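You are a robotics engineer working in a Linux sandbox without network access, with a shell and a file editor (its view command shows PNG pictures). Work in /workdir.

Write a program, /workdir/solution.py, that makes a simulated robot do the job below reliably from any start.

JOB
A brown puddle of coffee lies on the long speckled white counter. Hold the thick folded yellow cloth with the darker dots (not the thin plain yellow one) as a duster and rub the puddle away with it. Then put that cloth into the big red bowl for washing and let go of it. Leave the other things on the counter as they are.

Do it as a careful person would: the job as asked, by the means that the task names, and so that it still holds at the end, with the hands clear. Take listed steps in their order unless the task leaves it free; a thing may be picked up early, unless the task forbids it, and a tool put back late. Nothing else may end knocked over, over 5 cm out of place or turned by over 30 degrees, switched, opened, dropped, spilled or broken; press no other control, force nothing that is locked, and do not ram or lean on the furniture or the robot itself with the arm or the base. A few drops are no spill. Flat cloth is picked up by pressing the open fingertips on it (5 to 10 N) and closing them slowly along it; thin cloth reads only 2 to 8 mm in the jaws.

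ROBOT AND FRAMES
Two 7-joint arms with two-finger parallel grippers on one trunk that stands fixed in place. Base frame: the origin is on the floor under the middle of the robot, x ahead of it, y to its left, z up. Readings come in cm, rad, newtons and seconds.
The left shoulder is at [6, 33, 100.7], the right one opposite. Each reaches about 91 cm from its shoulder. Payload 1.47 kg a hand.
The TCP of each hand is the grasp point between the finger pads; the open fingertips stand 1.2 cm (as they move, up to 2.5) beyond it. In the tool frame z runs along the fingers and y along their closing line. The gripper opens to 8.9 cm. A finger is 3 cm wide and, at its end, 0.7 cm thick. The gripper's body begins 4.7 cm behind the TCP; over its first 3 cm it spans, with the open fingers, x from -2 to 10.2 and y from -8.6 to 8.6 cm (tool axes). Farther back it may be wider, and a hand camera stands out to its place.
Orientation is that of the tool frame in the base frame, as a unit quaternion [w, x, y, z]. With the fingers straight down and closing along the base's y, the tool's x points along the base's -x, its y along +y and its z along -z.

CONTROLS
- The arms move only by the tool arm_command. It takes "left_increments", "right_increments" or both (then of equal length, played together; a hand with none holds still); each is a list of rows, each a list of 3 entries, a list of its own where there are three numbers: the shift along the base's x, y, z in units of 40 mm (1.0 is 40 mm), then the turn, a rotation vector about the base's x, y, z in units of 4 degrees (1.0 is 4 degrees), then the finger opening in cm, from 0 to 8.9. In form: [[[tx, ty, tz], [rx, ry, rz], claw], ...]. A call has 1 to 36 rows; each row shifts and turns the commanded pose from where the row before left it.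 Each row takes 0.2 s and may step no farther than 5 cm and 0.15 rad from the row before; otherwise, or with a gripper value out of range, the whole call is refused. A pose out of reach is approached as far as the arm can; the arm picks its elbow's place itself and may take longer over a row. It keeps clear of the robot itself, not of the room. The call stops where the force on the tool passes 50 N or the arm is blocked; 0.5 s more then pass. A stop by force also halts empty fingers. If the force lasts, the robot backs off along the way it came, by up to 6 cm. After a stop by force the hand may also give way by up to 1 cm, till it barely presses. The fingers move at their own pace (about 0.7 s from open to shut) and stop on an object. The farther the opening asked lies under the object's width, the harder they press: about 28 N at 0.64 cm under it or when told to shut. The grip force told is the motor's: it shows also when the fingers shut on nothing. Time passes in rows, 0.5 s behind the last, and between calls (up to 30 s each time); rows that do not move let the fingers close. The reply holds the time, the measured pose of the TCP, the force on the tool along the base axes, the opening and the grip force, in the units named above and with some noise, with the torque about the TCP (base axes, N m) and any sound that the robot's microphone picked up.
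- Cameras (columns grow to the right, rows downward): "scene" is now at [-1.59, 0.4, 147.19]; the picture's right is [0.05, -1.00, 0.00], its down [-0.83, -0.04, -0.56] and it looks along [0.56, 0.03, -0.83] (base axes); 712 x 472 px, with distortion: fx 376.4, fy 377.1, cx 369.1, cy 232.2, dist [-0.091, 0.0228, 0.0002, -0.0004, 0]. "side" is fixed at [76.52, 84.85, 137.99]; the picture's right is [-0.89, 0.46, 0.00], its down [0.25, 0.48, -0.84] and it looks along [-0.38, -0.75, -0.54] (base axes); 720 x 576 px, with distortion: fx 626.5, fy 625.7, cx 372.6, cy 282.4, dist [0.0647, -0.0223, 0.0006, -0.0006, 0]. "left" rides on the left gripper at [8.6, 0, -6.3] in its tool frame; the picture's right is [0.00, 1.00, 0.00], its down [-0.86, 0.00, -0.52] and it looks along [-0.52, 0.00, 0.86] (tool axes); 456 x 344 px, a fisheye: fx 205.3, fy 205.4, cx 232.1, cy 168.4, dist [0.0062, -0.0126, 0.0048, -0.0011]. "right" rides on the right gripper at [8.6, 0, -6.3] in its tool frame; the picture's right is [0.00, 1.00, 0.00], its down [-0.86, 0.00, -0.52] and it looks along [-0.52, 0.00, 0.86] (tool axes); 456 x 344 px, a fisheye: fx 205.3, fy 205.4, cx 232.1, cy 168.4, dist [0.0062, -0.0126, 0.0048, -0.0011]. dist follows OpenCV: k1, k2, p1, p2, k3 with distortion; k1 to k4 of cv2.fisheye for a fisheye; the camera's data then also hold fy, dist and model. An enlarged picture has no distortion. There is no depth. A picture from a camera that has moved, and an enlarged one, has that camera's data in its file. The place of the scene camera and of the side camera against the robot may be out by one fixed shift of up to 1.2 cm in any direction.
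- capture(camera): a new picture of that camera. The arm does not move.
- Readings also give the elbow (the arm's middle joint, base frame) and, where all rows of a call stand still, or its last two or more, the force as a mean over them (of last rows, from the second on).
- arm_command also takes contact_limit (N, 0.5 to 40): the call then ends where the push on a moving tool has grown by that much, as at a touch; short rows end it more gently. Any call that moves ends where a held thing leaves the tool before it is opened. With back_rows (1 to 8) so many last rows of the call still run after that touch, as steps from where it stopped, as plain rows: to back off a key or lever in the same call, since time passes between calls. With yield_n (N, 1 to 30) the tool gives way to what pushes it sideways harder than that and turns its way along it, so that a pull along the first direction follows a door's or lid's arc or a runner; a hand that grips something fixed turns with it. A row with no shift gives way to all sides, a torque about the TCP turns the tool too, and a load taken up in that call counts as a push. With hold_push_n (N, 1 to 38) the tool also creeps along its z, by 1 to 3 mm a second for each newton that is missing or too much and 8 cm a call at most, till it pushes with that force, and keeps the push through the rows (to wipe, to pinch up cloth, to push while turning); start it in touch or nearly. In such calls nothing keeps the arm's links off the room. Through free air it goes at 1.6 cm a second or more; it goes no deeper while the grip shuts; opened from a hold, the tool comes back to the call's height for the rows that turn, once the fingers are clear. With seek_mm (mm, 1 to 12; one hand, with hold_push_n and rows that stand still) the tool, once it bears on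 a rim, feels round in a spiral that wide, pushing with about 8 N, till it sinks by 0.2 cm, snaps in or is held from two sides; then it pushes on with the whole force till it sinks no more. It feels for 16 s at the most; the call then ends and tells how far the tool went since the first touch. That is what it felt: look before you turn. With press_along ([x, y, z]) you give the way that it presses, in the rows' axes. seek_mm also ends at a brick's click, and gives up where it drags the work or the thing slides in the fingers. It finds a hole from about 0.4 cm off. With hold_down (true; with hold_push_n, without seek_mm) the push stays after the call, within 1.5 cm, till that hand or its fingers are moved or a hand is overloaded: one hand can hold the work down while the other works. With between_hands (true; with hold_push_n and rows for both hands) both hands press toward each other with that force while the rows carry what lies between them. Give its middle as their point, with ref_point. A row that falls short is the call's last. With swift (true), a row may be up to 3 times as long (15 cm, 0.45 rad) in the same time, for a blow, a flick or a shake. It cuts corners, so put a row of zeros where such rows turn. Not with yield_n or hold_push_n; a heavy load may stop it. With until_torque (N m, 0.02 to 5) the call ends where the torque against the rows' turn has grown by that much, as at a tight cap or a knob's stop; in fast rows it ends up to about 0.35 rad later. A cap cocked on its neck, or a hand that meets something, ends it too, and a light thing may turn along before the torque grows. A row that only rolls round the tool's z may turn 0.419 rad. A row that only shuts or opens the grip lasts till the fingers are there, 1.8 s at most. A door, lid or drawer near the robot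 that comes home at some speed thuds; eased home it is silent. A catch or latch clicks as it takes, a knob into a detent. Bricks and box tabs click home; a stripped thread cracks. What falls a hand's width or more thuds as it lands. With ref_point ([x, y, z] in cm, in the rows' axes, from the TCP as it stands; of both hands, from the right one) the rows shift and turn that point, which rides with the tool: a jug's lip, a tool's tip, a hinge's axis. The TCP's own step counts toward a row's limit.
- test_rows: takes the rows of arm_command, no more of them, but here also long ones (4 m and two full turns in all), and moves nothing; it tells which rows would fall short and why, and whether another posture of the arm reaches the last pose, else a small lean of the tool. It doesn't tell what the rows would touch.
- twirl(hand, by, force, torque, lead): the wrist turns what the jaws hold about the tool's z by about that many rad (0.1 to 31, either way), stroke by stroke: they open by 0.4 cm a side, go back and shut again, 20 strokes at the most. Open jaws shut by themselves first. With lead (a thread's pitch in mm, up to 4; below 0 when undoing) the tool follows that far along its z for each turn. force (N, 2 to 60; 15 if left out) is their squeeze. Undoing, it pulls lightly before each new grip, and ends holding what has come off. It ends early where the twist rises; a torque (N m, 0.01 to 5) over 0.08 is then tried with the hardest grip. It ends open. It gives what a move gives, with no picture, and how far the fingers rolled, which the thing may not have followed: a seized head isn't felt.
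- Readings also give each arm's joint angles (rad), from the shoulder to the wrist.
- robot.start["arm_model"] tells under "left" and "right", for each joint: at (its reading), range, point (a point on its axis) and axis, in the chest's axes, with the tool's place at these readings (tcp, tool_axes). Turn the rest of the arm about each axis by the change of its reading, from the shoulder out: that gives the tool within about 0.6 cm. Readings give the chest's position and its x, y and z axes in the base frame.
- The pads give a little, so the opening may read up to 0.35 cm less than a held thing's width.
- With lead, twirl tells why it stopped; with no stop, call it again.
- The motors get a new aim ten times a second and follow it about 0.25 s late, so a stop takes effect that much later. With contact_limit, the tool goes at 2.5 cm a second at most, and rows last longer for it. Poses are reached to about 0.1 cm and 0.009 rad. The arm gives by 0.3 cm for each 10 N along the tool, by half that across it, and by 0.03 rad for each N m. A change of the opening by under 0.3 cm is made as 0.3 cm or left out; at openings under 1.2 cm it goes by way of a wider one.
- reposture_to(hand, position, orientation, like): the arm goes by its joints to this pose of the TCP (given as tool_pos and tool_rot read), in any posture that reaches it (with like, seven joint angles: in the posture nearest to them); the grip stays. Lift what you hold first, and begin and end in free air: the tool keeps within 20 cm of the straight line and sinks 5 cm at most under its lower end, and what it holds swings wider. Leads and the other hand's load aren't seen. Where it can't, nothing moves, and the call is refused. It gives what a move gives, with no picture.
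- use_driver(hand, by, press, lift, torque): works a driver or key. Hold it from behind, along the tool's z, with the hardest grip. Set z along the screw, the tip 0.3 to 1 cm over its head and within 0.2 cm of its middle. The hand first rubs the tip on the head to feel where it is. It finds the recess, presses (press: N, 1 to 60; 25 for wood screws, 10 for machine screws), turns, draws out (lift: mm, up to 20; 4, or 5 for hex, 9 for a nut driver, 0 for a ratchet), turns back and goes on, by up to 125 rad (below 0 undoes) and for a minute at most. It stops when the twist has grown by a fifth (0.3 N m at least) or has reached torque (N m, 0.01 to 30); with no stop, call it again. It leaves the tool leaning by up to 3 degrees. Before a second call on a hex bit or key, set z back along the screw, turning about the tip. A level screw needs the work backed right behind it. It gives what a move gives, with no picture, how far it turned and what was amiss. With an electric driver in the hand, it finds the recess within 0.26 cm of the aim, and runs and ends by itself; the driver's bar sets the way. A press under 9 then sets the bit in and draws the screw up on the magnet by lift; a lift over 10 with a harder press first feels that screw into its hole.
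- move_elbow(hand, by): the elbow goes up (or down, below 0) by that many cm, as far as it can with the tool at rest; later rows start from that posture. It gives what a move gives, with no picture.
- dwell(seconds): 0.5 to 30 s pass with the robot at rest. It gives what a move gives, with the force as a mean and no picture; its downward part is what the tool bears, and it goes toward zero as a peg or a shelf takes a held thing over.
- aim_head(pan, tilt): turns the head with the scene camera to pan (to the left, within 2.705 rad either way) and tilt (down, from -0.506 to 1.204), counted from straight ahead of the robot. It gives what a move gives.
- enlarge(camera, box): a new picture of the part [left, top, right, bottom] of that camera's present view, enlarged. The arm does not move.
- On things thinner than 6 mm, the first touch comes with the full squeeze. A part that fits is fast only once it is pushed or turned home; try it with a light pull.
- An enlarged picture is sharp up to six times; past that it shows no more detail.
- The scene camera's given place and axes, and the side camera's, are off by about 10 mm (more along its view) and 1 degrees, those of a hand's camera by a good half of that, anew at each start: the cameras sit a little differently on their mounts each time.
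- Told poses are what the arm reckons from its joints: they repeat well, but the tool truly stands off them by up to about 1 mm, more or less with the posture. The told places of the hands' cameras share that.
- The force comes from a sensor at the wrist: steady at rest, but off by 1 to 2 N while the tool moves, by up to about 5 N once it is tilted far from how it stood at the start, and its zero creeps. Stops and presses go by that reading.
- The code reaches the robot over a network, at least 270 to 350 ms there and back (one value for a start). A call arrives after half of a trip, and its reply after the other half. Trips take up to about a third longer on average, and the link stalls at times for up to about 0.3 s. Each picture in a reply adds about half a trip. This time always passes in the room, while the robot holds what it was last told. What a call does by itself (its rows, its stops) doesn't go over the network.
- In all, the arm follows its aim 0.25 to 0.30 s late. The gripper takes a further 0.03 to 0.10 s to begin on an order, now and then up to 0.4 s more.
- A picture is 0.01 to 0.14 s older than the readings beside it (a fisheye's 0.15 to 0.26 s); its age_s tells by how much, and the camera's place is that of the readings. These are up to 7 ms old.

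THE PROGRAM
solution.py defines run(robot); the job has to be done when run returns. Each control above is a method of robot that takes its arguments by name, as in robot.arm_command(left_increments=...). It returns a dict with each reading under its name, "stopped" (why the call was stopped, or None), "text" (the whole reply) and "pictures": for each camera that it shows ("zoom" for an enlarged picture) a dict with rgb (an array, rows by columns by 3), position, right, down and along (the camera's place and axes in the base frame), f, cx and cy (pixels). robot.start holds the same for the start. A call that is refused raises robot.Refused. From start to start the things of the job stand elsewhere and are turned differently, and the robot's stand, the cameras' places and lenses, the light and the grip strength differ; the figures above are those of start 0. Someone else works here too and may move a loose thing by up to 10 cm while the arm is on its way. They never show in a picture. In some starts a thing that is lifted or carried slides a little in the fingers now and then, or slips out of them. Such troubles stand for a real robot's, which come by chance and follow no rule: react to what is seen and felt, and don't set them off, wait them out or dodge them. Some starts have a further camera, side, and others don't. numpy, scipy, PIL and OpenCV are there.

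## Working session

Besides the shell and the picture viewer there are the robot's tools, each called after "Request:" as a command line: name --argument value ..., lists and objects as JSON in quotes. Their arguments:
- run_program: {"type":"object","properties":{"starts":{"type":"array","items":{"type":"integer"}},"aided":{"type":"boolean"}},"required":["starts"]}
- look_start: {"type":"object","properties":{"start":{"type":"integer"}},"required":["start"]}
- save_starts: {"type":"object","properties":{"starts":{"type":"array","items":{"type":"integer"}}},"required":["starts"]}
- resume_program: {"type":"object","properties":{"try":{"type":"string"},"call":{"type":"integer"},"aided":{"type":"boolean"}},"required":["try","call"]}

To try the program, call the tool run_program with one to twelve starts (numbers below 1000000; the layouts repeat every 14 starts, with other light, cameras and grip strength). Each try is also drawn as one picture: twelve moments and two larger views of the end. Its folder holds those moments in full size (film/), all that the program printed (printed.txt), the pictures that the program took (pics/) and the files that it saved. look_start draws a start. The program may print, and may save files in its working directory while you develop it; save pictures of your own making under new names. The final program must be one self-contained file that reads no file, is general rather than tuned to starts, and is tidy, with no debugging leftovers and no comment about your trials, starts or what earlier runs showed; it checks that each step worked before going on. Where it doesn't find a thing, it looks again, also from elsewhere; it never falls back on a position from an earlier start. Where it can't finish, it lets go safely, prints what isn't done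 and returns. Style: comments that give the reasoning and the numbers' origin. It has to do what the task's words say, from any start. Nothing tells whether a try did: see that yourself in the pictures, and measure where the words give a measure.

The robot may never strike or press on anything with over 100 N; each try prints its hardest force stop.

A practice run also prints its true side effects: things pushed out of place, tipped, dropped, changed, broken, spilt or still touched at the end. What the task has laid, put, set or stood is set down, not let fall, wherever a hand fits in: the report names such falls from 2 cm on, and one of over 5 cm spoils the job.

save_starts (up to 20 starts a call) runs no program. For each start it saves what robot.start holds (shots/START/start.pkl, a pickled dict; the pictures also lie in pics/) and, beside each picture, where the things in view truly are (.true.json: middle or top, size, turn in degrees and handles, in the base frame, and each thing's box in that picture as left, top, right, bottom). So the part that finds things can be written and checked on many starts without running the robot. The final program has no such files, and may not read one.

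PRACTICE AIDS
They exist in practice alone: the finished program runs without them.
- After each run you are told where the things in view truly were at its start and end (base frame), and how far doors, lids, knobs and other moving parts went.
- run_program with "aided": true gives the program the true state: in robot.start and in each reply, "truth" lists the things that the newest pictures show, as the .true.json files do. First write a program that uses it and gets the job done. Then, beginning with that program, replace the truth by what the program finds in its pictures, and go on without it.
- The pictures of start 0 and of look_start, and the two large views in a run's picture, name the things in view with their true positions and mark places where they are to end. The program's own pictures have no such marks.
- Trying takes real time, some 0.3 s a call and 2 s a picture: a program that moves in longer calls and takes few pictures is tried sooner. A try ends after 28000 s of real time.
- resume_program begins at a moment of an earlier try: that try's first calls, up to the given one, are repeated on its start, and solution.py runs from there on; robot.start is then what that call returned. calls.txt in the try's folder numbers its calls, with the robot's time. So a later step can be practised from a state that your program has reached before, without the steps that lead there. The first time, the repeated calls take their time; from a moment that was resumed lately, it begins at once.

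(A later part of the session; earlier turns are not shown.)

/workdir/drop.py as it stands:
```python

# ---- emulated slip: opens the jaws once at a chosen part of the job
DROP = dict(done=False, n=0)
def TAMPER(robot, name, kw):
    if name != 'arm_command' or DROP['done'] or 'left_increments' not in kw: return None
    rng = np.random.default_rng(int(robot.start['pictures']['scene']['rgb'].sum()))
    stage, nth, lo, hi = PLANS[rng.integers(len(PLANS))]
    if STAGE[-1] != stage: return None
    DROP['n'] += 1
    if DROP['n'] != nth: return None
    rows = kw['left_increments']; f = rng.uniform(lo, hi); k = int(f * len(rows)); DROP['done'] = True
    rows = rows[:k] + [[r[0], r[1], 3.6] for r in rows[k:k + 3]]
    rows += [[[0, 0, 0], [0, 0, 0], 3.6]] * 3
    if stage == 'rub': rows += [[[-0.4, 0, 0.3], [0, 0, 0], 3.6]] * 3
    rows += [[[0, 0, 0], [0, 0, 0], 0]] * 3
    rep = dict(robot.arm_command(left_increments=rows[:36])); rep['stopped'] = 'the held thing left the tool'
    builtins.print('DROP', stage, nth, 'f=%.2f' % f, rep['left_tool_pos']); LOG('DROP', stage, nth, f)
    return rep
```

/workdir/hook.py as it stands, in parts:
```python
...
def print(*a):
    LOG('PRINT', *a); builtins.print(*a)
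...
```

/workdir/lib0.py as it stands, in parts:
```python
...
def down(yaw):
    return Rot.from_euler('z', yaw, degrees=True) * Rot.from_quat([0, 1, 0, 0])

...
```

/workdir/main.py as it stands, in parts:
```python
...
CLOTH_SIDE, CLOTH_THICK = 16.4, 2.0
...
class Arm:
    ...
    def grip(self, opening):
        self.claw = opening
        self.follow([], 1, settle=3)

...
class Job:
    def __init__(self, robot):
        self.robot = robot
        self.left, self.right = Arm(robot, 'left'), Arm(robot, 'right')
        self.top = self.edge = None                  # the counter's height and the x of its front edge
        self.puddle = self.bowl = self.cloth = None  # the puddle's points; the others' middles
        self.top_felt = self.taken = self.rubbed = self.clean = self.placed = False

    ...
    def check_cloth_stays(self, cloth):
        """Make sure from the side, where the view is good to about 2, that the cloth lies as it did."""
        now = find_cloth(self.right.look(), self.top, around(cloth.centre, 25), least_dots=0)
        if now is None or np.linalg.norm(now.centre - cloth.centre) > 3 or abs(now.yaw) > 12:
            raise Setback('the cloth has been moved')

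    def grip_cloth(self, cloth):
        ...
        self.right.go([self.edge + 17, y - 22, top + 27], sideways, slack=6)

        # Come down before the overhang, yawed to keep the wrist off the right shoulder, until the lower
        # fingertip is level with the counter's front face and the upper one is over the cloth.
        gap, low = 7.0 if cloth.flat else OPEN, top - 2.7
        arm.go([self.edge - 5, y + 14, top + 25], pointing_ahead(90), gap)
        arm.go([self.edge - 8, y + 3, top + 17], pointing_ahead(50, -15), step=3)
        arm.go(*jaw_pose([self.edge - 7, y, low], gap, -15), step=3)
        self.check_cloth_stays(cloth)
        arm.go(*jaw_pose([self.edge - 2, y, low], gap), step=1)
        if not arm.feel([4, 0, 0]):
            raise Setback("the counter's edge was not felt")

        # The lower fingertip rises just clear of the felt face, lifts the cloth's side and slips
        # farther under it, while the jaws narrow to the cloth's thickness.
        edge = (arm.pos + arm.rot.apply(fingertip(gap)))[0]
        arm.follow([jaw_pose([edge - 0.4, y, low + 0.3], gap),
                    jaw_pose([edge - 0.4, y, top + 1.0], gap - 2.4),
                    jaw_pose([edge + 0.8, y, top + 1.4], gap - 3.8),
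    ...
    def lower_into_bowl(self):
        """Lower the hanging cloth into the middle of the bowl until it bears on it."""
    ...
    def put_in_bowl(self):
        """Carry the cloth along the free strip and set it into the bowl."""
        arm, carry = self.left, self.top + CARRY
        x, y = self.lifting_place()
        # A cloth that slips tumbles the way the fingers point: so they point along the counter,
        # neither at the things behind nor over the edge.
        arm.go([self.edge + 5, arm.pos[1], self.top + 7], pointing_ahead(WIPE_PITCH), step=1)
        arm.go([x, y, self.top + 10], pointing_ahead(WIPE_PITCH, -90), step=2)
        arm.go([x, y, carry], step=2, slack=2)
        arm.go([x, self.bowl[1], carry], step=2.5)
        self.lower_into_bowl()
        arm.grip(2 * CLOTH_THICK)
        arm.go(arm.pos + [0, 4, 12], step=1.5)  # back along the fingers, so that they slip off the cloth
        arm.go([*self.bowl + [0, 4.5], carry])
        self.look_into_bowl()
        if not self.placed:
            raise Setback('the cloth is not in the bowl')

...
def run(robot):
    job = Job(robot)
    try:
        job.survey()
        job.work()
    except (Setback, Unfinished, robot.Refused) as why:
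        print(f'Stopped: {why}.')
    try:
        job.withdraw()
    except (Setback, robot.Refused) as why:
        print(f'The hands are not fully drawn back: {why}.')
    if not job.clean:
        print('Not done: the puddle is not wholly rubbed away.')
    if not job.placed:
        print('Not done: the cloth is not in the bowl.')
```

View /workdir/runs/038_start20453/film.png

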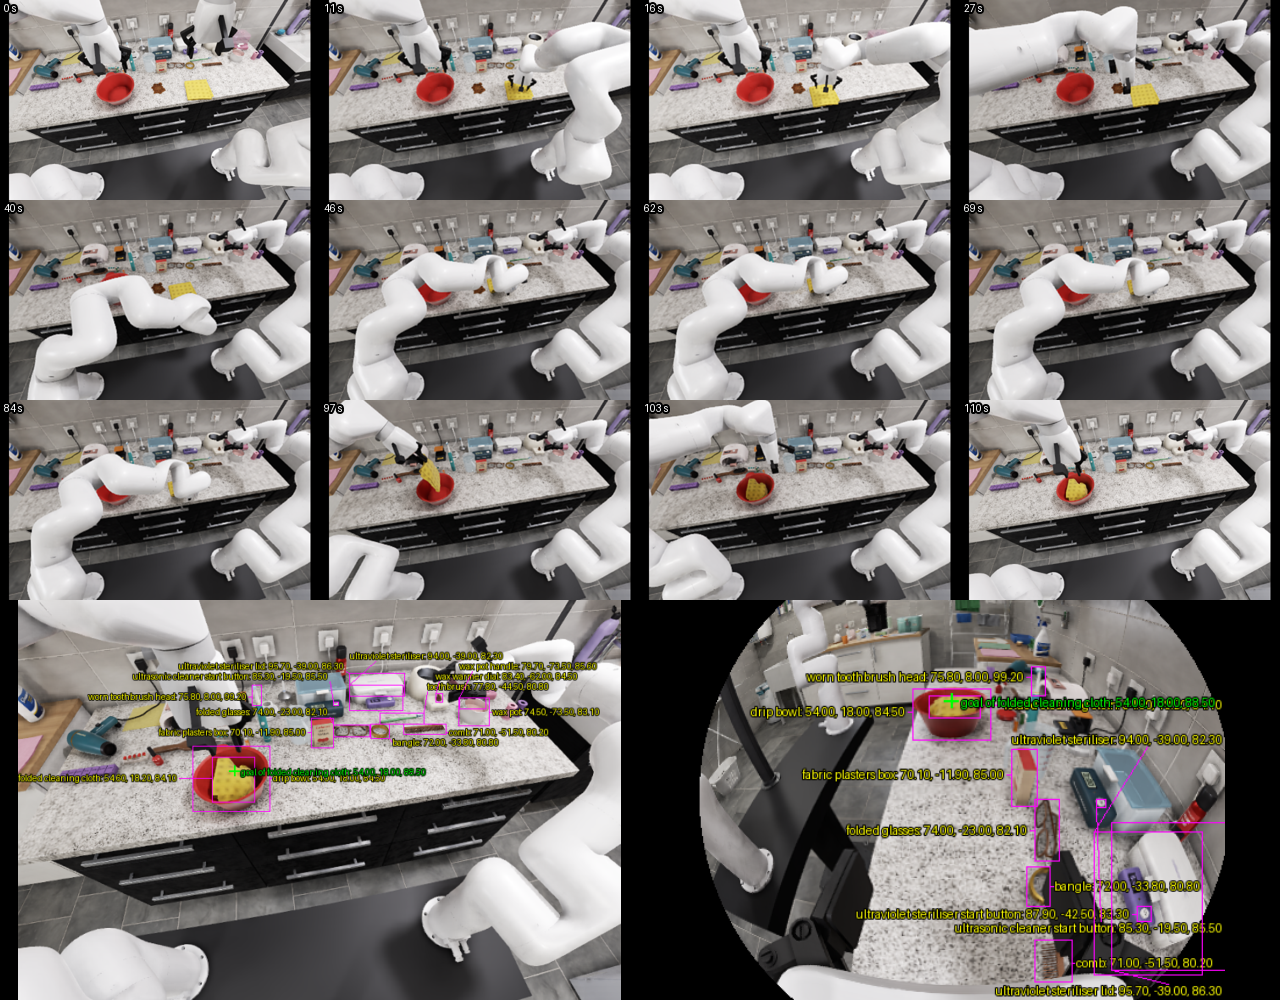

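View /workdir/v/b.png

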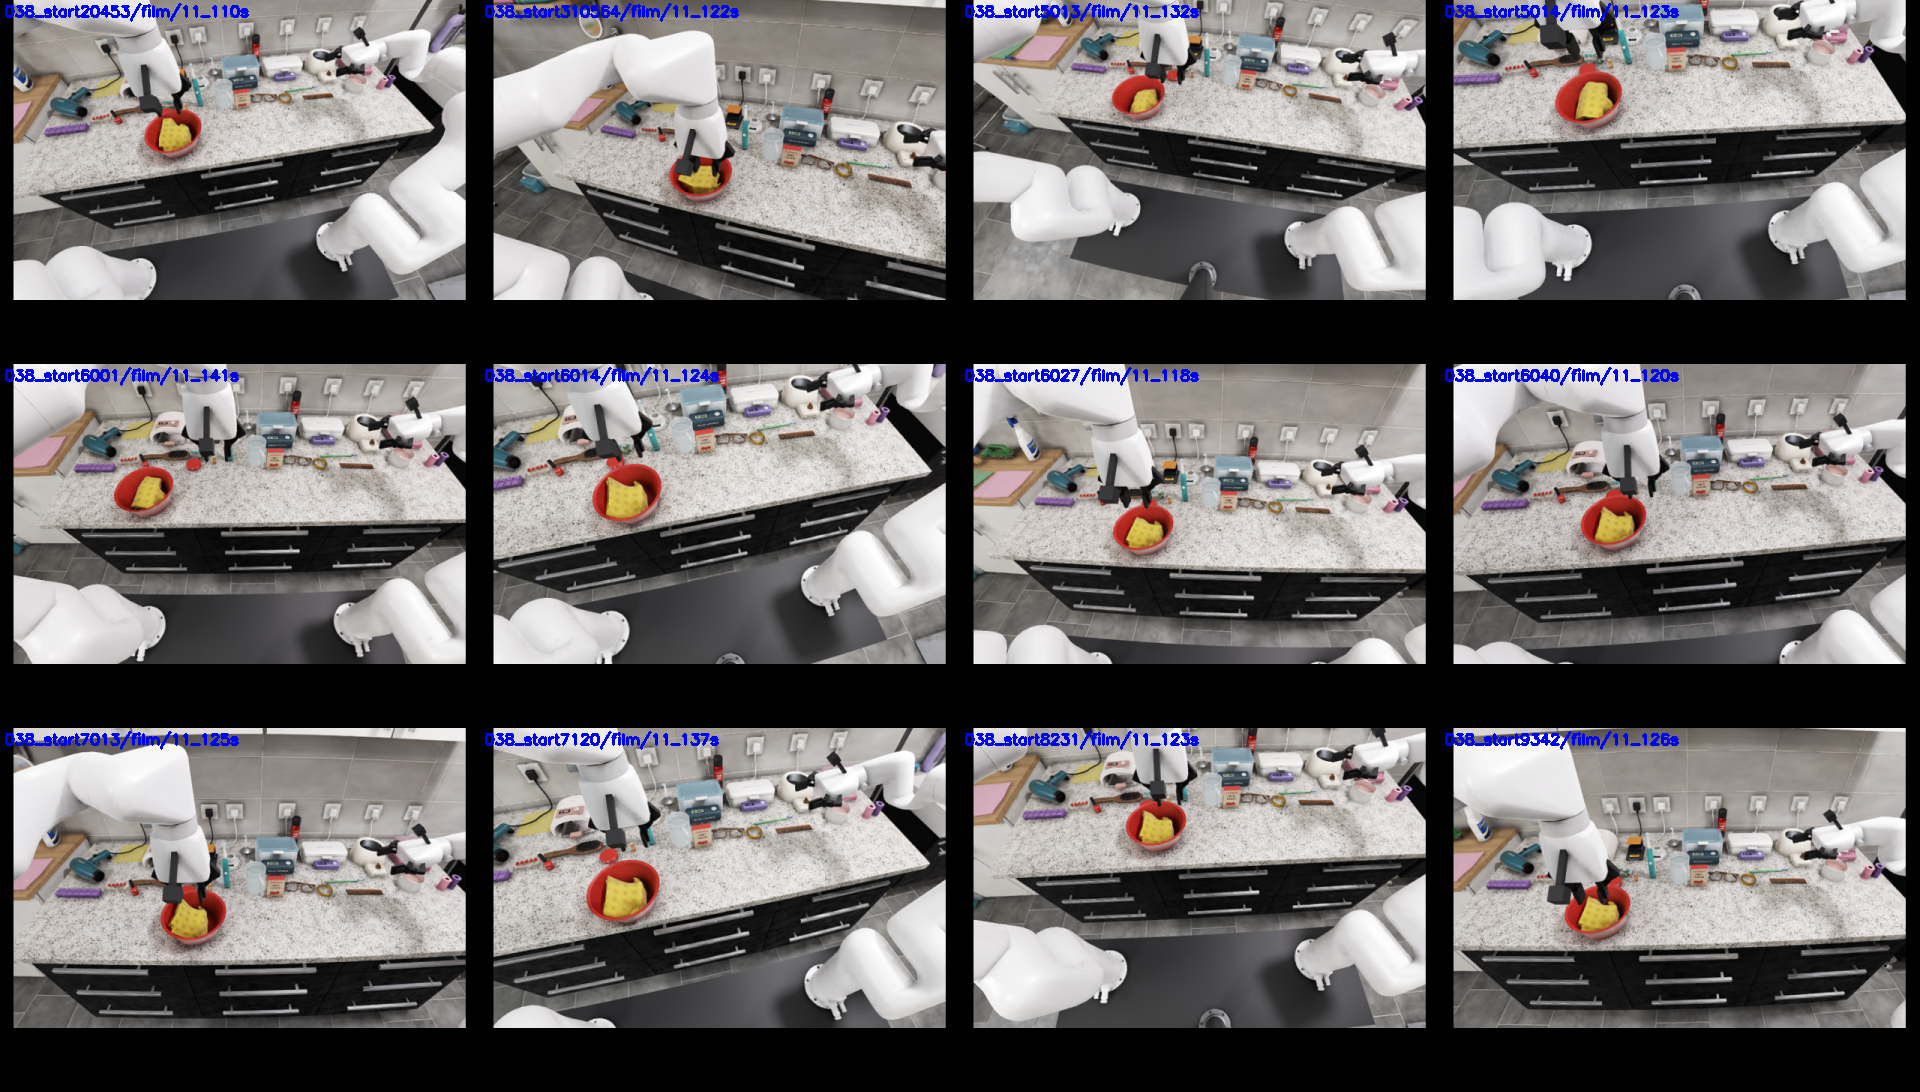

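```bash
cd /workdir && cp solution.py final_v5.py && cat main.py > solution.py && cat >> solution.py <<'E'

def run(robot):
    np.set_printoptions(precision=2, suppress=True, linewidth=200)
    s = robot.start
    print(s['text'][:900])
    print([(a['name'], a['centre'], a['tilt']) for a in (s.get('truth') or []) if 'cloth' in a['name'] or 'bowl' in a['name']])
    for c in ('right', 'side', 'left'):
        r = robot.capture(camera=c)
        t = r.get('truth'); t = t['things'] if isinstance(t, dict) else t
        print(c, [(a['name'], a['centre'], a['tilt'], a.get('size')) for a in (t or []) if 'cloth' in a['name'] or 'bowl' in a['name']])
E
cp runs/038_start20453/film/09_97s.png v/c.png
```

```text
(no output)
```

Request:
resume_program --try "038_start20453" --call 38 --aided true

```text
start 20453: the program ran to its end; ended at 95 s after 3 calls; force stops 0; side effects: folded cloth is still touched; picture: runs/039_start20453/film.png
truly, at the start (base frame, cm): folded cleaning cloth middle [48.7, -32.5, 81.0], turned -6.0 degrees; drip bowl middle [54.0, 18.0, 84.5], turned -180.0 degrees; worn toothbrush head middle [75.8, 8.0, 99.2], turned -90.0 degrees; electric toothbrush button middle [74.3, 8.0, 89.0], slid to -0.0 (shut 0.0, open 0.3)
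truly, at the end (base frame, cm): folded cleaning cloth middle [53.1, -13.0, 101.0], turned -91.0 degrees; drip bowl middle [54.0, 18.0, 84.5], turned -180.0 degrees; fabric plasters box middle [70.1, -11.9, 85.0], turned -89.0 degrees; comb middle [71.0, -51.5, 80.2], turned -92.0 degrees; bangle middle [72.0, -33.8, 80.8], turned -180.0 degrees; worn toothbrush head middle [75.8, 8.0, 99.2], turned -90.0 degrees; measuring jug middle [72.4, -4.7, 85.8], turned 20.0 degrees; toothbrush middle [77.8, -44.5, 80.8], turned -88.0 degrees; electric toothbrush button middle [74.3, 8.0, 89.0], slid to -0.0 (shut 0.0, open 0.3); folded glasses middle [74.0, -23.0, 82.1], turned -100.0 degrees; electric toothbrush middle [76.0, 8.0, 87.8], turned -90.0 degrees; wax warmer dial middle [83.4, -62.0, 84.5], turned to -0.0 degrees (shut 0.0, open 180.0); ultraviolet steriliser start button middle [87.9, -42.5, 83.3], slid to -0.0 (shut 0.0, open 0.3); ultrasonic cleaner start button middle [85.3, -19.5, 85.5], slid to -0.0 (shut 0.0, open 0.3); wax pot middle [74.5, -73.5, 83.1], turned -90.0 degrees; wax pot handle middle [79.7, -73.5, 85.6], turned to -90.0 degrees (shut -90.0, open 90.0)
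truly, parts that move: electric toothbrush button slides from 0 (shut) to 3 (open) mm: -0 at the start, -0 to -0 on the way, -0 at the end; ultraviolet steriliser start button slides from 0 (shut) to 3 (open) mm: -0 at the start, -0 to -0 on the way, -0 at the end; ultrasonic cleaner start button slides from 0 (shut) to 3 (open) mm: -0 at the start, -0 to -0 on the way, -0 at the end; wax warmer dial turns from 0 (shut) to 180 (open) degrees: -0 at the start, -0 to -0 on the way, -0 at the end; counter top middle drawer slides from 0 (shut) to 550 (open) mm: 0 at the start, 0 to 0 on the way, 0 at the end; wax pot handle turns from -90 (shut) to 90 (open) degrees: -90 at the start, -90 to -90 on the way, -90 at the end; ultraviolet steriliser lid turns from 0 (shut) to 105 (open) degrees: -0 at the start, -0 to -0 on the way, -0 at the end
clock: 93.0
left_tool_pos: [52.77, -11.58, 109.65]
left_tool_rot: [0.001, 0.002, 0.966, -0.257]
left_contact_force: [-0.4, 0.2, -0.8]
left_ft_torque: [-0.05, -0.08, 0.02]
left_gripper_width: 2.0
left_grasp_force: 25.6
left_joint angles: [-0.239, 0.674, 1.3, 1.395, -0.347, 1.11, -2.208]
left_elbow: [25.99, 32.72, 122.69]
right_tool_pos: [57.81, -44.43, 107.02]
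right_tool_rot: [-0.43, 0.561, 0.56, 0.432]
right_contact_force: [1.2, -0.6, 0.2]
right_ft_torque: [-0.01, 0.03, 0.19]
right_gripper_width: 8.88
right_grasp_force: 0.0
right_joint angles: [1.899, -0.871, -2.124, 1.309, 0.529, 1.737, -1.854]
right_elbow: [17.99, -54.51, 117.41]
left joints allow a turn about the tool's z of: [1.047, -5.585]
chest position: [0.01, 0.0, 100.7]
chest axes: [[1.0, 0.0, 0.0], [0.0, 1.0, 0.0], [0.0, 0.0, 1.0]]
head pan, tilt: [-0.176, 0.951]
[('folded cleaning cloth', [53.1, -13.1, 101.1], 81), ('drip bowl', [54.0, 18.0, 84.5], 0)]
right [('folded cleaning cloth', [53.1, -13.1, 101.0], 81, [16.1, 16.8, 2.0]), ('drip bowl', [54.0, 18.0, 84.5], 0, [22.4, 21.8, 9.1])]
side [('folded cleaning cloth', [53.1, -13.1, 101.0], 81, [16.1, 16.8, 2.0]), ('drip bowl', [54.0, 18.0, 84.5], 0, [22.4, 21.8, 9.1])]
left [('folded cleaning cloth', [53.1, -13.0, 101.0], 81, [16.1, 16.8, 2.0]), ('drip bowl', [54.0, 18.0, 84.5], 0, [22.4, 21.8, 9.1])]
```

Request:
resume_program --try "038_start20453" --call 39 --aided true

```text
start 20453: the program ran to its end; ended at 98 s after 3 calls; force stops 0; side effects: folded cloth is still touched; picture: runs/040_start20453/film.png
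truly, at the start (base frame, cm): folded cleaning cloth middle [48.7, -32.5, 81.0], turned -6.0 degrees; drip bowl middle [54.0, 18.0, 84.5], turned -180.0 degrees; worn toothbrush head middle [75.8, 8.0, 99.2], turned -90.0 degrees; electric toothbrush button middle [74.3, 8.0, 89.0], slid to -0.0 (shut 0.0, open 0.3)
truly, at the end (base frame, cm): folded cleaning cloth middle [52.9, 16.6, 100.6], turned -95.0 degrees; drip bowl middle [54.0, 18.0, 84.5], turned -180.0 degrees; worn toothbrush head middle [75.8, 8.0, 99.2], turned -90.0 degrees; comb middle [71.0, -51.5, 80.2], turned -92.0 degrees; electric toothbrush button middle [74.3, 8.0, 89.0], slid to -0.0 (shut 0.0, open 0.3); bangle middle [72.0, -33.8, 80.8], turned -180.0 degrees; toothbrush middle [77.8, -44.5, 80.8], turned -88.0 degrees; electric toothbrush middle [76.0, 8.0, 87.8], turned -90.0 degrees; rechargeable battery middle [73.5, 15.0, 82.4], turned -90.0 degrees; powder compact lid middle [72.0, 24.5, 81.5], turned to -0.0 degrees (shut 0.0, open 115.0); powder compact middle [72.0, 24.5, 80.5], turned -100.0 degrees; rechargeable battery middle [76.5, 20.0, 82.4], turned -90.0 degrees; folded glasses middle [74.0, -23.0, 82.1], turned -100.0 degrees; wax warmer dial middle [83.4, -62.0, 84.5], turned to -0.0 degrees (shut 0.0, open 180.0); ultraviolet steriliser start button middle [87.9, -42.5, 83.3], slid to -0.0 (shut 0.0, open 0.3); nail tip holder middle [79.0, 22.5, 81.3], turned -99.0 degrees
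truly, parts that move: electric toothbrush button slides from 0 (shut) to 3 (open) mm: -0 at the start, -0 to -0 on the way, -0 at the end; wax warmer dial turns from 0 (shut) to 180 (open) degrees: -0 at the start, -0 to -0 on the way, -0 at the end; ultraviolet steriliser start button slides from 0 (shut) to 3 (open) mm: -0 at the start, -0 to -0 on the way, -0 at the end; ultrasonic cleaner start button slides from 0 (shut) to 3 (open) mm: -0 at the start, -0 to -0 on the way, -0 at the end; wax pot handle turns from -90 (shut) to 90 (open) degrees: -90 at the start, -90 to -90 on the way, -90 at the end; powder compact lid turns from 0 (shut) to 115 (open) degrees: -0 at the start, -0 to -0 on the way, -0 at the end
clock: 96.3
left_tool_pos: [52.7, 18.11, 109.64]
left_tool_rot: [-0.001, 0.001, 0.966, -0.257]
left_contact_force: [-0.2, 0.1, -0.6]
left_ft_torque: [-0.04, -0.02, 0.0]
left_gripper_width: 2.0
left_grasp_force: 25.7
left_joint angles: [-1.312, 0.752, 1.852, 1.82, -0.281, 1.278, -2.578]
left_elbow: [15.69, 50.02, 123.09]
right_tool_pos: [57.82, -44.44, 107.02]
right_tool_rot: [-0.431, 0.56, 0.561, 0.431]
right_contact_force: [1.7, -0.5, 0.3]
right_ft_torque: [-0.03, 0.05, 0.27]
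right_gripper_width: 8.88
right_grasp_force: 0.0
right_joint angles: [1.899, -0.873, -2.124, 1.309, 0.527, 1.737, -1.854]
right_elbow: [17.99, -54.51, 117.41]
left joints allow a turn about the tool's z of: [1.047, -6.109]
chest position: [0.01, 0.0, 100.7]
chest axes: [[1.0, 0.0, 0.0], [0.0, 1.0, 0.0], [0.0, 0.0, 1.0]]
head pan, tilt: [-0.176, 0.951]
[('folded cleaning cloth', [52.9, 16.6, 100.6], 83), ('drip bowl', [54.0, 18.0, 84.5], 0)]
right [('folded cleaning cloth', [53.0, 16.6, 100.6], 83, [16.1, 16.8, 2.0]), ('drip bowl', [54.0, 18.0, 84.5], 0, [22.4, 21.8, 9.1])]
side [('folded cleaning cloth', [52.9, 16.6, 100.6], 83, [16.1, 16.8, 2.0]), ('drip bowl', [54.0, 18.0, 84.5], 0, [22.4, 21.8, 9.1])]
left [('folded cleaning cloth', [52.9, 16.6, 100.6], 82, [16.1, 16.8, 2.0]), ('drip bowl', [54.0, 18.0, 84.5], 0, [22.4, 21.8, 9.1])]
```

```bash
cd /workdir && python3 - <<'E'
s=open('main.py').read()
def rep(a,b):
    global s
    assert s.count(a)==1,a
    s=s.replace(a,b)
rep("self.top_felt = self.taken = self.rubbed = self.clean = self.placed = False",
    "self.top_felt = self.taken = self.rubbed = self.clean = self.set_down = self.placed = False")
rep("""            self.check_cloth_stays(cloth)
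        self.taken = True
""","""            self.check_cloth_stays(cloth)
        self.taken, self.set_down = True, False
""")
rep("""        self.lower_into_bowl()
        arm.grip(2 * CLOTH_THICK)
""","""        self.lower_into_bowl()
        self.set_down = True
        arm.grip(2 * CLOTH_THICK)
""")
rep("""        print('Not done: the cloth is not in the bowl.')
""","""        print('Not done: the cloth is not in the bowl.')
    elif not job.set_down:
        print('Not done as asked: the cloth is in the bowl, but it slipped and fell in instead of being set down.')
""")
open('main.py','w').write(s)
E
awk 'length>120' main.py; diff final_v5.py main.py
(cat main.py hook.py drop.py; echo "PLANS=[('put_in_bowl',4,0.97,0.99)]") > solution.py
```

```text
315c315
<         self.top_felt = self.taken = self.rubbed = self.clean = self.placed = False
---
>         self.top_felt = self.taken = self.rubbed = self.clean = self.set_down = self.placed = False
484c484
<         self.taken = True
---
>         self.taken, self.set_down = True, False
552a553
>         self.set_down = True
650a652,653
>     elif not job.set_down:
>         print('Not done as asked: the cloth is in the bowl, but it slipped and fell in instead of being set down.')
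```

Request:
run_program --starts '[13]' --aided true

```text
start 13: the program ran to its end; ended at 114 s after 47 calls; force stops 0; side effects: folded cloth was dropped, not set down; folded cleaning cloth was let fall 16 cm into its place; picture: runs/041_start13/film.png
truly, at the start (base frame, cm): folded cleaning cloth middle [48.7, -32.5, 81.0], turned -6.0 degrees; drip bowl middle [54.0, 18.0, 84.5], turned 180.0 degrees; worn toothbrush head middle [75.8, 8.0, 99.2], turned -90.0 degrees
truly, at the end (base frame, cm): folded cleaning cloth middle [54.0, 19.2, 83.5], turned -109.0 degrees; drip bowl middle [54.1, 18.0, 84.5], turned -180.0 degrees; comb middle [71.0, -51.5, 80.2], turned -92.0 degrees; bangle middle [72.0, -33.8, 80.8], turned 180.0 degrees; toothbrush middle [77.8, -44.6, 80.8], turned -88.0 degrees; folded glasses middle [74.0, -23.0, 82.1], turned -100.0 degrees; wax warmer dial middle [83.4, -62.0, 84.5], turned to -0.0 degrees (shut 0.0, open 180.0); ultraviolet steriliser start button middle [87.9, -42.5, 83.3], slid to -0.0 (shut 0.0, open 0.3); wax pot middle [74.5, -73.5, 83.1], turned -90.0 degrees; fabric plasters box middle [70.1, -11.9, 85.0], turned -89.0 degrees; wax pot handle middle [79.7, -73.5, 85.6], turned to -90.0 degrees (shut -90.0, open 90.0); ultrasonic cleaner start button middle [85.3, -19.5, 85.5], slid to -0.0 (shut 0.0, open 0.3); ultraviolet steriliser lid middle [95.7, -39.0, 86.3], turned to -0.0 degrees (shut 0.0, open 105.0); worn toothbrush head middle [75.8, 8.0, 99.2], turned -90.0 degrees
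truly, parts that move: ultraviolet steriliser start button slides from 0 (shut) to 3 (open) mm: -0 at the start, -0 to -0 on the way, -0 at the end; ultrasonic cleaner start button slides from 0 (shut) to 3 (open) mm: -0 at the start, -0 to -0 on the way, -0 at the end; wax warmer dial turns from 0 (shut) to 180 (open) degrees: -0 at the start, -0 to -0 on the way, -0 at the end; counter top middle drawer slides from 0 (shut) to 550 (open) mm: 0 at the start, 0 to 0 on the way, 0 at the end; electric toothbrush button slides from 0 (shut) to 3 (open) mm: -0 at the start, -0 to -0 on the way, -0 at the end; wax pot handle turns from -90 (shut) to 90 (open) degrees: -90 at the start, -90 to -90 on the way, -90 at the end; ultraviolet steriliser lid turns from 0 (shut) to 105 (open) degrees: -0 at the start, -0 to -0 on the way, -0 at the end; powder compact lid turns from 0 (shut) to 115 (open) degrees: -0 at the start, -0 to -0 on the way, -0 at the end
DROP put_in_bowl 4 f=0.97 [52.38, 17.8, 109.65]
Setback: the cloth is not in the fingers.
Not done as asked: the cloth is in the bowl, but it slipped and fell in instead of being set down.
```

```bash
cd /workdir && cp main.py solution.py && md5sum solution.py && tail -22 solution.py
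```

```text
58f1801883a2e27f46cfe4e1b5dfedd6  solution.py
        if self.top is not None:
            self.let_go()
            self.right.go([*self.right.pos[:2], max(self.right.pos[2], self.top + 20)], slack=6)


def run(robot):
    job = Job(robot)
    try:
        job.survey()
        job.work()
    except (Setback, Unfinished, robot.Refused) as why:
        print(f'Stopped: {why}.')
    try:
        job.withdraw()
    except (Setback, robot.Refused) as why:
        print(f'The hands are not fully drawn back: {why}.')
    if not job.clean:
        print('Not done: the puddle is not wholly rubbed away.')
    if not job.placed:
        print('Not done: the cloth is not in the bowl.')
    elif not job.set_down:
        print('Not done as asked: the cloth is in the bowl, but it slipped and fell in instead of being set down.')
```

Request:
run_program --starts '[42000,42001,42002,42003,42004,42005,42006]'

```text
start 42000: the program ran to its end; ended at 133 s after 60 calls; force stops 0; side effects: none; picture: runs/042_start42000/film.png
truly, at the start (base frame, cm): folded cleaning cloth middle [52.3, -37.7, 81.0], turned 95.0 degrees; drip bowl middle [51.1, 35.8, 84.5], turned 109.0 degrees; worn toothbrush head middle [75.8, 18.0, 99.2], turned -90.0 degrees
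truly, at the end (base frame, cm): folded cleaning cloth middle [51.1, 33.8, 84.3], turned 0.0 degrees; drip bowl middle [51.1, 33.8, 84.5], turned 108.0 degrees; comb middle [71.0, -41.5, 80.2], turned -92.0 degrees; bangle middle [72.0, -23.8, 80.8], turned 180.0 degrees; toothbrush middle [77.8, -34.6, 80.8], turned -88.0 degrees; folded glasses middle [74.0, -13.0, 82.1], turned -100.0 degrees; ultraviolet steriliser start button middle [87.9, -32.5, 83.3], slid to -0.0 (shut 0.0, open 0.3); wax warmer dial middle [83.4, -52.0, 84.5], turned to -0.0 degrees (shut 0.0, open 180.0); fabric plasters box middle [70.1, -1.9, 85.0], turned -89.0 degrees; wax pot middle [74.5, -63.5, 83.1], turned -90.0 degrees; ultrasonic cleaner start button middle [85.3, -9.5, 85.5], slid to -0.0 (shut 0.0, open 0.3); wax pot handle middle [79.7, -63.5, 85.6], turned to -90.0 degrees (shut -90.0, open 90.0); ultraviolet steriliser lid middle [95.7, -29.0, 86.3], turned to -0.0 degrees (shut 0.0, open 105.0); worn toothbrush head middle [75.8, 18.0, 99.2], turned -90.0 degrees; ultraviolet steriliser middle [93.9, -29.0, 82.3], turned -90.0 degrees
truly, parts that move: wax warmer dial turns from 0 (shut) to 180 (open) degrees: -0 at the start, -0 to -0 on the way, -0 at the end; wax pot handle turns from -90 (shut) to 90 (open) degrees: -90 at the start, -90 to -90 on the way, -90 at the end; ultraviolet steriliser start button slides from 0 (shut) to 3 (open) mm: -0 at the start, -0 to -0 on the way, -0 at the end; counter top right drawer slides from 0 (shut) to 550 (open) mm: 0 at the start, 0 to 0 on the way, 0 at the end; ultrasonic cleaner start button slides from 0 (shut) to 3 (open) mm: -0 at the start, -0 to -0 on the way, -0 at the end; counter top middle drawer slides from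 0 (shut) to 550 (open) mm: 0 at the start, 0 to 0 on the way, 0 at the end; electric toothbrush button slides from 0 (shut) to 3 (open) mm: -0 at the start, -0 to -0 on the way, -0 at the end; ultraviolet steriliser lid turns from 0 (shut) to 105 (open) degrees: -0 at the start, -0 to -0 on the way, -0 at the end

start 42001: the program ran to its end; ended at 129 s after 52 calls; force stops 0; side effects: none; picture: runs/042_start42001/film.png
truly, at the start (base frame, cm): folded cleaning cloth middle [52.3, -37.0, 81.0], turned -56.0 degrees; drip bowl middle [50.6, 39.3, 84.5], turned -78.0 degrees
truly, at the end (base frame, cm): folded cleaning cloth middle [50.4, 38.7, 84.3], turned 180.0 degrees; drip bowl middle [50.4, 38.8, 84.5], turned -76.0 degrees; comb middle [71.0, -46.5, 80.2], turned -92.0 degrees; bangle middle [72.0, -28.8, 80.8], turned 180.0 degrees; toothbrush middle [77.8, -39.6, 80.8], turned -88.0 degrees; wax warmer dial middle [83.4, -57.0, 84.5], turned to -0.0 degrees (shut 0.0, open 180.0); folded glasses middle [74.0, -18.0, 82.1], turned -100.0 degrees; ultraviolet steriliser start button middle [87.9, -37.5, 83.3], slid to -0.0 (shut 0.0, open 0.3); wax pot middle [74.5, -68.5, 83.1], turned -90.0 degrees; fabric plasters box middle [70.1, -6.9, 85.0], turned -89.0 degrees; ultraviolet steriliser lid middle [95.7, -34.0, 86.3], turned to -0.0 degrees (shut 0.0, open 105.0); ultrasonic cleaner start button middle [85.3, -14.5, 85.5], slid to -0.0 (shut 0.0, open 0.3)
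truly, parts that move: wax warmer dial turns from 0 (shut) to 180 (open) degrees: -0 at the start, -0 to -0 on the way, -0 at the end; wax pot handle turns from -90 (shut) to 90 (open) degrees: -90 at the start, -90 to -90 on the way, -90 at the end; ultrasonic cleaner start button slides from 0 (shut) to 3 (open) mm: -0 at the start, -0 to -0 on the way, -0 at the end; counter top right drawer slides from 0 (shut) to 550 (open) mm: 0 at the start, 0 to 0 on the way, 0 at the end; ultraviolet steriliser lid turns from 0 (shut) to 105 (open) degrees: -0 at the start, -0 to -0 on the way, -0 at the end; counter top middle drawer slides from 0 (shut) to 550 (open) mm: 0 at the start, 0 to 0 on the way, 0 at the end; electric toothbrush button slides from 0 (shut) to 3 (open) mm: -0 at the start, -0 to -0 on the way, -0 at the end; ultraviolet steriliser start button slides from 0 (shut) to 3 (open) mm: -0 at the start, -0 to -0 on the way, -0 at the end

start 42002: the program ran to its end; ended at 132 s after 54 calls; force stops 0; side effects: none; picture: runs/042_start42002/film.png
truly, at the start (base frame, cm): folded cleaning cloth middle [54.8, -23.3, 81.0], turned 117.0 degrees; drip bowl middle [51.0, 29.1, 84.5], turned -5.0 degrees
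truly, at the end (base frame, cm): folded cleaning cloth middle [52.2, 29.3, 83.5], turned 1.0 degrees; drip bowl middle [51.1, 28.9, 84.5], turned -5.0 degrees; comb middle [71.0, -41.5, 80.2], turned -92.0 degrees; bangle middle [72.0, -23.8, 80.8], turned 180.0 degrees; toothbrush middle [77.8, -34.6, 80.8], turned -88.0 degrees; folded glasses middle [74.0, -13.0, 82.1], turned -100.0 degrees; wax warmer dial middle [83.4, -52.0, 84.5], turned to -0.0 degrees (shut 0.0, open 180.0); ultraviolet steriliser start button middle [87.9, -32.5, 83.3], slid to -0.0 (shut 0.0, open 0.3); wax pot middle [74.5, -63.5, 83.1], turned -90.0 degrees; wax pot handle middle [79.7, -63.5, 85.6], turned to -90.0 degrees (shut -90.0, open 90.0); fabric plasters box middle [70.1, -1.9, 85.0], turned -89.0 degrees; ultrasonic cleaner start button middle [85.3, -9.5, 85.5], slid to -0.0 (shut 0.0, open 0.3); ultraviolet steriliser lid middle [95.7, -29.0, 86.3], turned to -0.0 degrees (shut 0.0, open 105.0); ultraviolet steriliser middle [93.9, -29.0, 82.3], turned -90.0 degrees
truly, parts that move: ultrasonic cleaner start button slides from 0 (shut) to 3 (open) mm: -0 at the start, -0 to -0 on the way, -0 at the end; counter top middle drawer slides from 0 (shut) to 550 (open) mm: 0 at the start, 0 to 0 on the way, 0 at the end; wax warmer dial turns from 0 (shut) to 180 (open) degrees: -0 at the start, -0 to -0 on the way, -0 at the end; ultraviolet steriliser lid turns from 0 (shut) to 105 (open) degrees: -0 at the start, -0 to -0 on the way, -0 at the end; ultrasonic cleaner lid turns from 0 (shut) to 105 (open) degrees: -0 at the start, -0 to -0 on the way, -0 at the end; counter top right drawer slides from 0 (shut) to 550 (open) mm: 0 at the start, 0 to 0 on the way, 0 at the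 end; electric toothbrush button slides from 0 (shut) to 3 (open) mm: -0 at the start, -0 to -0 on the way, -0 at the end; wax pot handle turns from -90 (shut) to 90 (open) degrees: -90 at the start, -90 to -90 on the way, -90 at the end

start 42003: the program ran to its end; ended at 128 s after 54 calls; force stops 0; side effects: none; picture: runs/042_start42003/film.png
truly, at the start (base frame, cm): folded cleaning cloth middle [49.3, -20.3, 81.0], turned -48.0 degrees; drip bowl middle [49.7, 36.6, 84.5], turned -3.0 degrees; worn toothbrush head middle [70.8, 13.0, 99.2], turned -90.0 degrees; fabric plasters box middle [65.1, -6.9, 85.0], turned -89.0 degrees
truly, at the end (base frame, cm): folded cleaning cloth middle [50.2, 36.3, 83.4], turned -168.0 degrees; drip bowl middle [49.7, 36.6, 84.5], turned -3.0 degrees; comb middle [66.0, -46.5, 80.2], turned -92.0 degrees; bangle middle [67.0, -28.8, 80.8], turned -180.0 degrees; toothbrush middle [72.8, -39.5, 80.8], turned -88.0 degrees; folded glasses middle [69.0, -18.0, 82.1], turned -100.0 degrees; ultraviolet steriliser start button middle [82.9, -37.5, 83.3], slid to -0.0 (shut 0.0, open 0.3); wax warmer dial middle [78.4, -57.0, 84.5], turned to -0.0 degrees (shut 0.0, open 180.0); fabric plasters box middle [65.1, -6.9, 85.0], turned -89.0 degrees; wax pot middle [69.5, -68.5, 83.1], turned -90.0 degrees; worn toothbrush head middle [70.8, 13.0, 99.2], turned -90.0 degrees; ultrasonic cleaner start button middle [80.3, -14.5, 85.5], slid to -0.0 (shut 0.0, open 0.3); ultraviolet steriliser lid middle [90.7, -34.0, 86.3], turned to -0.0 degrees (shut 0.0, open 105.0)
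truly, parts that move: ultrasonic cleaner start button slides from 0 (shut) to 3 (open) mm: -0 at the start, -0 to -0 on the way, -0 at the end; counter top middle drawer slides from 0 (shut) to 550 (open) mm: 0 at the start, 0 to 0 on the way, 0 at the end; electric toothbrush button slides from 0 (shut) to 3 (open) mm: -0 at the start, -0 to -0 on the way, -0 at the end; ultrasonic cleaner lid turns from 0 (shut) to 105 (open) degrees: -0 at the start, -0 to -0 on the way, -0 at the end; wax warmer dial turns from 0 (shut) to 180 (open) degrees: -0 at the start, -0 to -0 on the way, -0 at the end; wax pot handle turns from -90 (shut) to 90 (open) degrees: -90 at the start, -90 to -90 on the way, -90 at the end; ultraviolet steriliser lid turns from 0 (shut) to 105 (open) degrees: -0 at the start, -0 to -0 on the way, -0 at the end; ultraviolet steriliser start button slides from 0 (shut) to 3 (open) mm: -0 at the start, -0 to -0 on the way, -0 at the end

start 42004: the program ran to its end; ended at 123 s after 52 calls; force stops 0; side effects: none; picture: runs/042_start42004/film.png
truly, at the start (base frame, cm): folded cleaning cloth middle [55.1, -28.9, 81.0], turned -2.0 degrees; drip bowl middle [55.9, 30.0, 84.5], turned -89.0 degrees
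truly, at the end (base frame, cm): folded cleaning cloth middle [55.6, 30.1, 85.2], turned -92.0 degrees; drip bowl middle [55.8, 29.6, 84.5], turned -89.0 degrees; comb middle [76.0, -46.5, 80.2], turned -92.0 degrees; bangle middle [77.0, -28.8, 80.8], turned 180.0 degrees; toothbrush middle [82.8, -39.6, 80.8], turned -88.0 degrees; folded glasses middle [79.0, -18.0, 82.1], turned -100.0 degrees; wax warmer dial middle [88.4, -57.0, 84.5], turned to -0.0 degrees (shut 0.0, open 180.0); ultraviolet steriliser start button middle [92.9, -37.5, 83.3], slid to -0.0 (shut 0.0, open 0.3); fabric plasters box middle [75.1, -6.9, 85.0], turned -89.0 degrees; wax pot middle [79.5, -68.5, 83.1], turned -90.0 degrees; wax pot handle middle [84.7, -68.5, 85.6], turned to -90.0 degrees (shut -90.0, open 90.0); ultrasonic cleaner start button middle [90.3, -14.5, 85.5], slid to -0.0 (shut 0.0, open 0.3); ultraviolet steriliser lid middle [100.7, -34.0, 86.3], turned to -0.0 degrees (shut 0.0, open 105.0)
truly, parts that move: ultraviolet steriliser start button slides from 0 (shut) to 3 (open) mm: -0 at the start, -0 to -0 on the way, -0 at the end; ultrasonic cleaner start button slides from 0 (shut) to 3 (open) mm: -0 at the start, -0 to -0 on the way, -0 at the end; counter top middle drawer slides from 0 (shut) to 550 (open) mm: 0 at the start, 0 to 0 on the way, 0 at the end; wax warmer dial turns from 0 (shut) to 180 (open) degrees: -0 at the start, -0 to -0 on the way, -0 at the end; counter top right drawer slides from 0 (shut) to 550 (open) mm: 0 at the start, 0 to 0 on the way, 0 at the end; electric toothbrush button slides from 0 (shut) to 3 (open) mm: -0 at the start, -0 to -0 on the way, -0 at the end; wax pot handle turns from -90 (shut) to 90 (open) degrees: -90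 at the start, -90 to -90 on the way, -90 at the end; ultraviolet steriliser lid turns from 0 (shut) to 105 (open) degrees: -0 at the start, -0 to -0 on the way, -0 at the end

start 42005: the program ran to its end; ended at 123 s after 54 calls; force stops 0; side effects: none; picture: runs/042_start42005/film.png
truly, at the start (base frame, cm): folded cleaning cloth middle [51.1, -20.1, 81.0], turned 9.0 degrees; drip bowl middle [45.5, 29.6, 84.5], turned 5.0 degrees; worn toothbrush head middle [70.8, 13.0, 99.2], turned -90.0 degrees; electric toothbrush button middle [69.3, 13.0, 89.0], slid to -0.0 (shut 0.0, open 0.3)
truly, at the end (base frame, cm): folded cleaning cloth middle [46.3, 29.5, 85.0], turned -88.0 degrees; drip bowl middle [46.0, 29.5, 84.5], turned 4.0 degrees; comb middle [66.0, -46.5, 80.2], turned -92.0 degrees; bangle middle [67.0, -28.8, 80.8], turned 180.0 degrees; toothbrush middle [72.8, -39.6, 80.8], turned -88.0 degrees; folded glasses middle [69.0, -18.0, 82.1], turned -100.0 degrees; ultraviolet steriliser start button middle [82.9, -37.5, 83.3], slid to -0.0 (shut 0.0, open 0.3); wax warmer dial middle [78.4, -57.0, 84.5], turned to -0.0 degrees (shut 0.0, open 180.0); worn toothbrush head middle [70.8, 13.0, 99.2], turned -90.0 degrees; fabric plasters box middle [65.1, -6.9, 85.0], turned -89.0 degrees; wax pot middle [69.5, -68.5, 83.1], turned -90.0 degrees; ultrasonic cleaner start button middle [80.3, -14.5, 85.5], slid to -0.0 (shut 0.0, open 0.3); ultraviolet steriliser lid middle [90.7, -34.0, 86.3], turned to -0.0 degrees (shut 0.0, open 105.0); electric toothbrush button middle [69.3, 13.0, 89.0], slid to -0.0 (shut 0.0, open 0.3)
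truly, parts that move: electric toothbrush button slides from 0 (shut) to 3 (open) mm: -0 at the start, -0 to -0 on the way, -0 at the end; ultrasonic cleaner start button slides from 0 (shut) to 3 (open) mm: -0 at the start, -0 to -0 on the way, -0 at the end; ultraviolet steriliser start button slides from 0 (shut) to 3 (open) mm: -0 at the start, -0 to -0 on the way, -0 at the end; counter top middle drawer slides from 0 (shut) to 550 (open) mm: 0 at the start, 0 to 0 on the way, 0 at the end; ultrasonic cleaner lid turns from 0 (shut) to 105 (open) degrees: -0 at the start, -0 to -0 on the way, -0 at the end; wax warmer dial turns from 0 (shut) to 180 (open) degrees: -0 at the start, -0 to -0 on the way, -0 at the end; wax pot handle turns from -90 (shut) to 90 (open) degrees: -90 at the start, -90 to -90 on the way, -90 at the end; ultraviolet steriliser lid turns from 0 (shut) to 105 (open) degrees: -0 at the start, -0 to -0 on the way, -0 at the end

start 42006: the program ran to its end; ended at 134 s after 60 calls; force stops 0; side effects: none; picture: runs/042_start42006/film.png
truly, at the start (base frame, cm): folded cleaning cloth middle [50.6, -48.3, 81.0], turned 162.0 degrees; drip bowl middle [53.0, 21.0, 84.5], turned -8.0 degrees; worn toothbrush head middle [75.8, 8.0, 99.2], turned -90.0 degrees; electric toothbrush button middle [74.3, 8.0, 89.0], slid to -0.0 (shut 0.0, open 0.3); electric toothbrush middle [76.0, 8.0, 87.8], turned -90.0 degrees
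truly, at the end (base frame, cm): folded cleaning cloth middle [52.9, 20.9, 85.1], turned 92.0 degrees; drip bowl middle [53.2, 20.5, 84.5], turned -9.0 degrees; comb middle [71.0, -51.5, 80.2], turned -92.0 degrees; bangle middle [72.0, -33.8, 80.8], turned 180.0 degrees; toothbrush middle [77.8, -44.6, 80.8], turned -88.0 degrees; folded glasses middle [74.0, -23.0, 82.1], turned -100.0 degrees; worn toothbrush head middle [75.8, 8.0, 99.2], turned -90.0 degrees; ultraviolet steriliser start button middle [87.9, -42.5, 83.3], slid to -0.0 (shut 0.0, open 0.3); wax warmer dial middle [83.4, -62.0, 84.5], turned to -0.0 degrees (shut 0.0, open 180.0); fabric plasters box middle [70.1, -11.9, 85.0], turned -89.0 degrees; electric toothbrush button middle [74.3, 8.0, 89.0], slid to -0.0 (shut 0.0, open 0.3); ultrasonic cleaner start button middle [85.3, -19.5, 85.5], slid to -0.0 (shut 0.0, open 0.3); wax pot middle [74.5, -73.5, 83.1], turned -90.0 degrees; wax pot handle middle [79.7, -73.5, 85.6], turned to -90.0 degrees (shut -90.0, open 90.0); ultraviolet steriliser lid middle [95.7, -39.0, 86.3], turned to -0.0 degrees (shut 0.0, open 105.0); ultraviolet steriliser middle [93.9, -39.0, 82.3], turned -90.0 degrees
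truly, parts that move: electric toothbrush button slides from 0 (shut) to 3 (open) mm: -0 at the start, -0 to -0 on the way, -0 at the end; wax warmer dial turns from 0 (shut) to 180 (open) degrees: -0 at the start, -0 to -0 on the way, -0 at the end; wax pot handle turns from -90 (shut) to 90 (open) degrees: -90 at the start, -90 to -90 on the way, -90 at the end; ultraviolet steriliser start button slides from 0 (shut) to 3 (open) mm: -0 at the start, -0 to -0 on the way, -0 at the end; counter top right drawer slides from 0 (shut) to 550 (open) mm: 0 at the start, 0 to 0 on the way, 0 at the end; counter top middle drawer slides from 0 (shut) to 550 (open) mm: 0 at the start, 0 to 0 on the way, 0 at the end; ultrasonic cleaner start button slides from 0 (shut) to 3 (open) mm: -0 at the start, -0 to -0 on the way, -0 at the end; ultraviolet steriliser lid turns from 0 (shut) to 105 (open) degrees: -0 at the start, -0 to -0 on the way, -0 at the end
```

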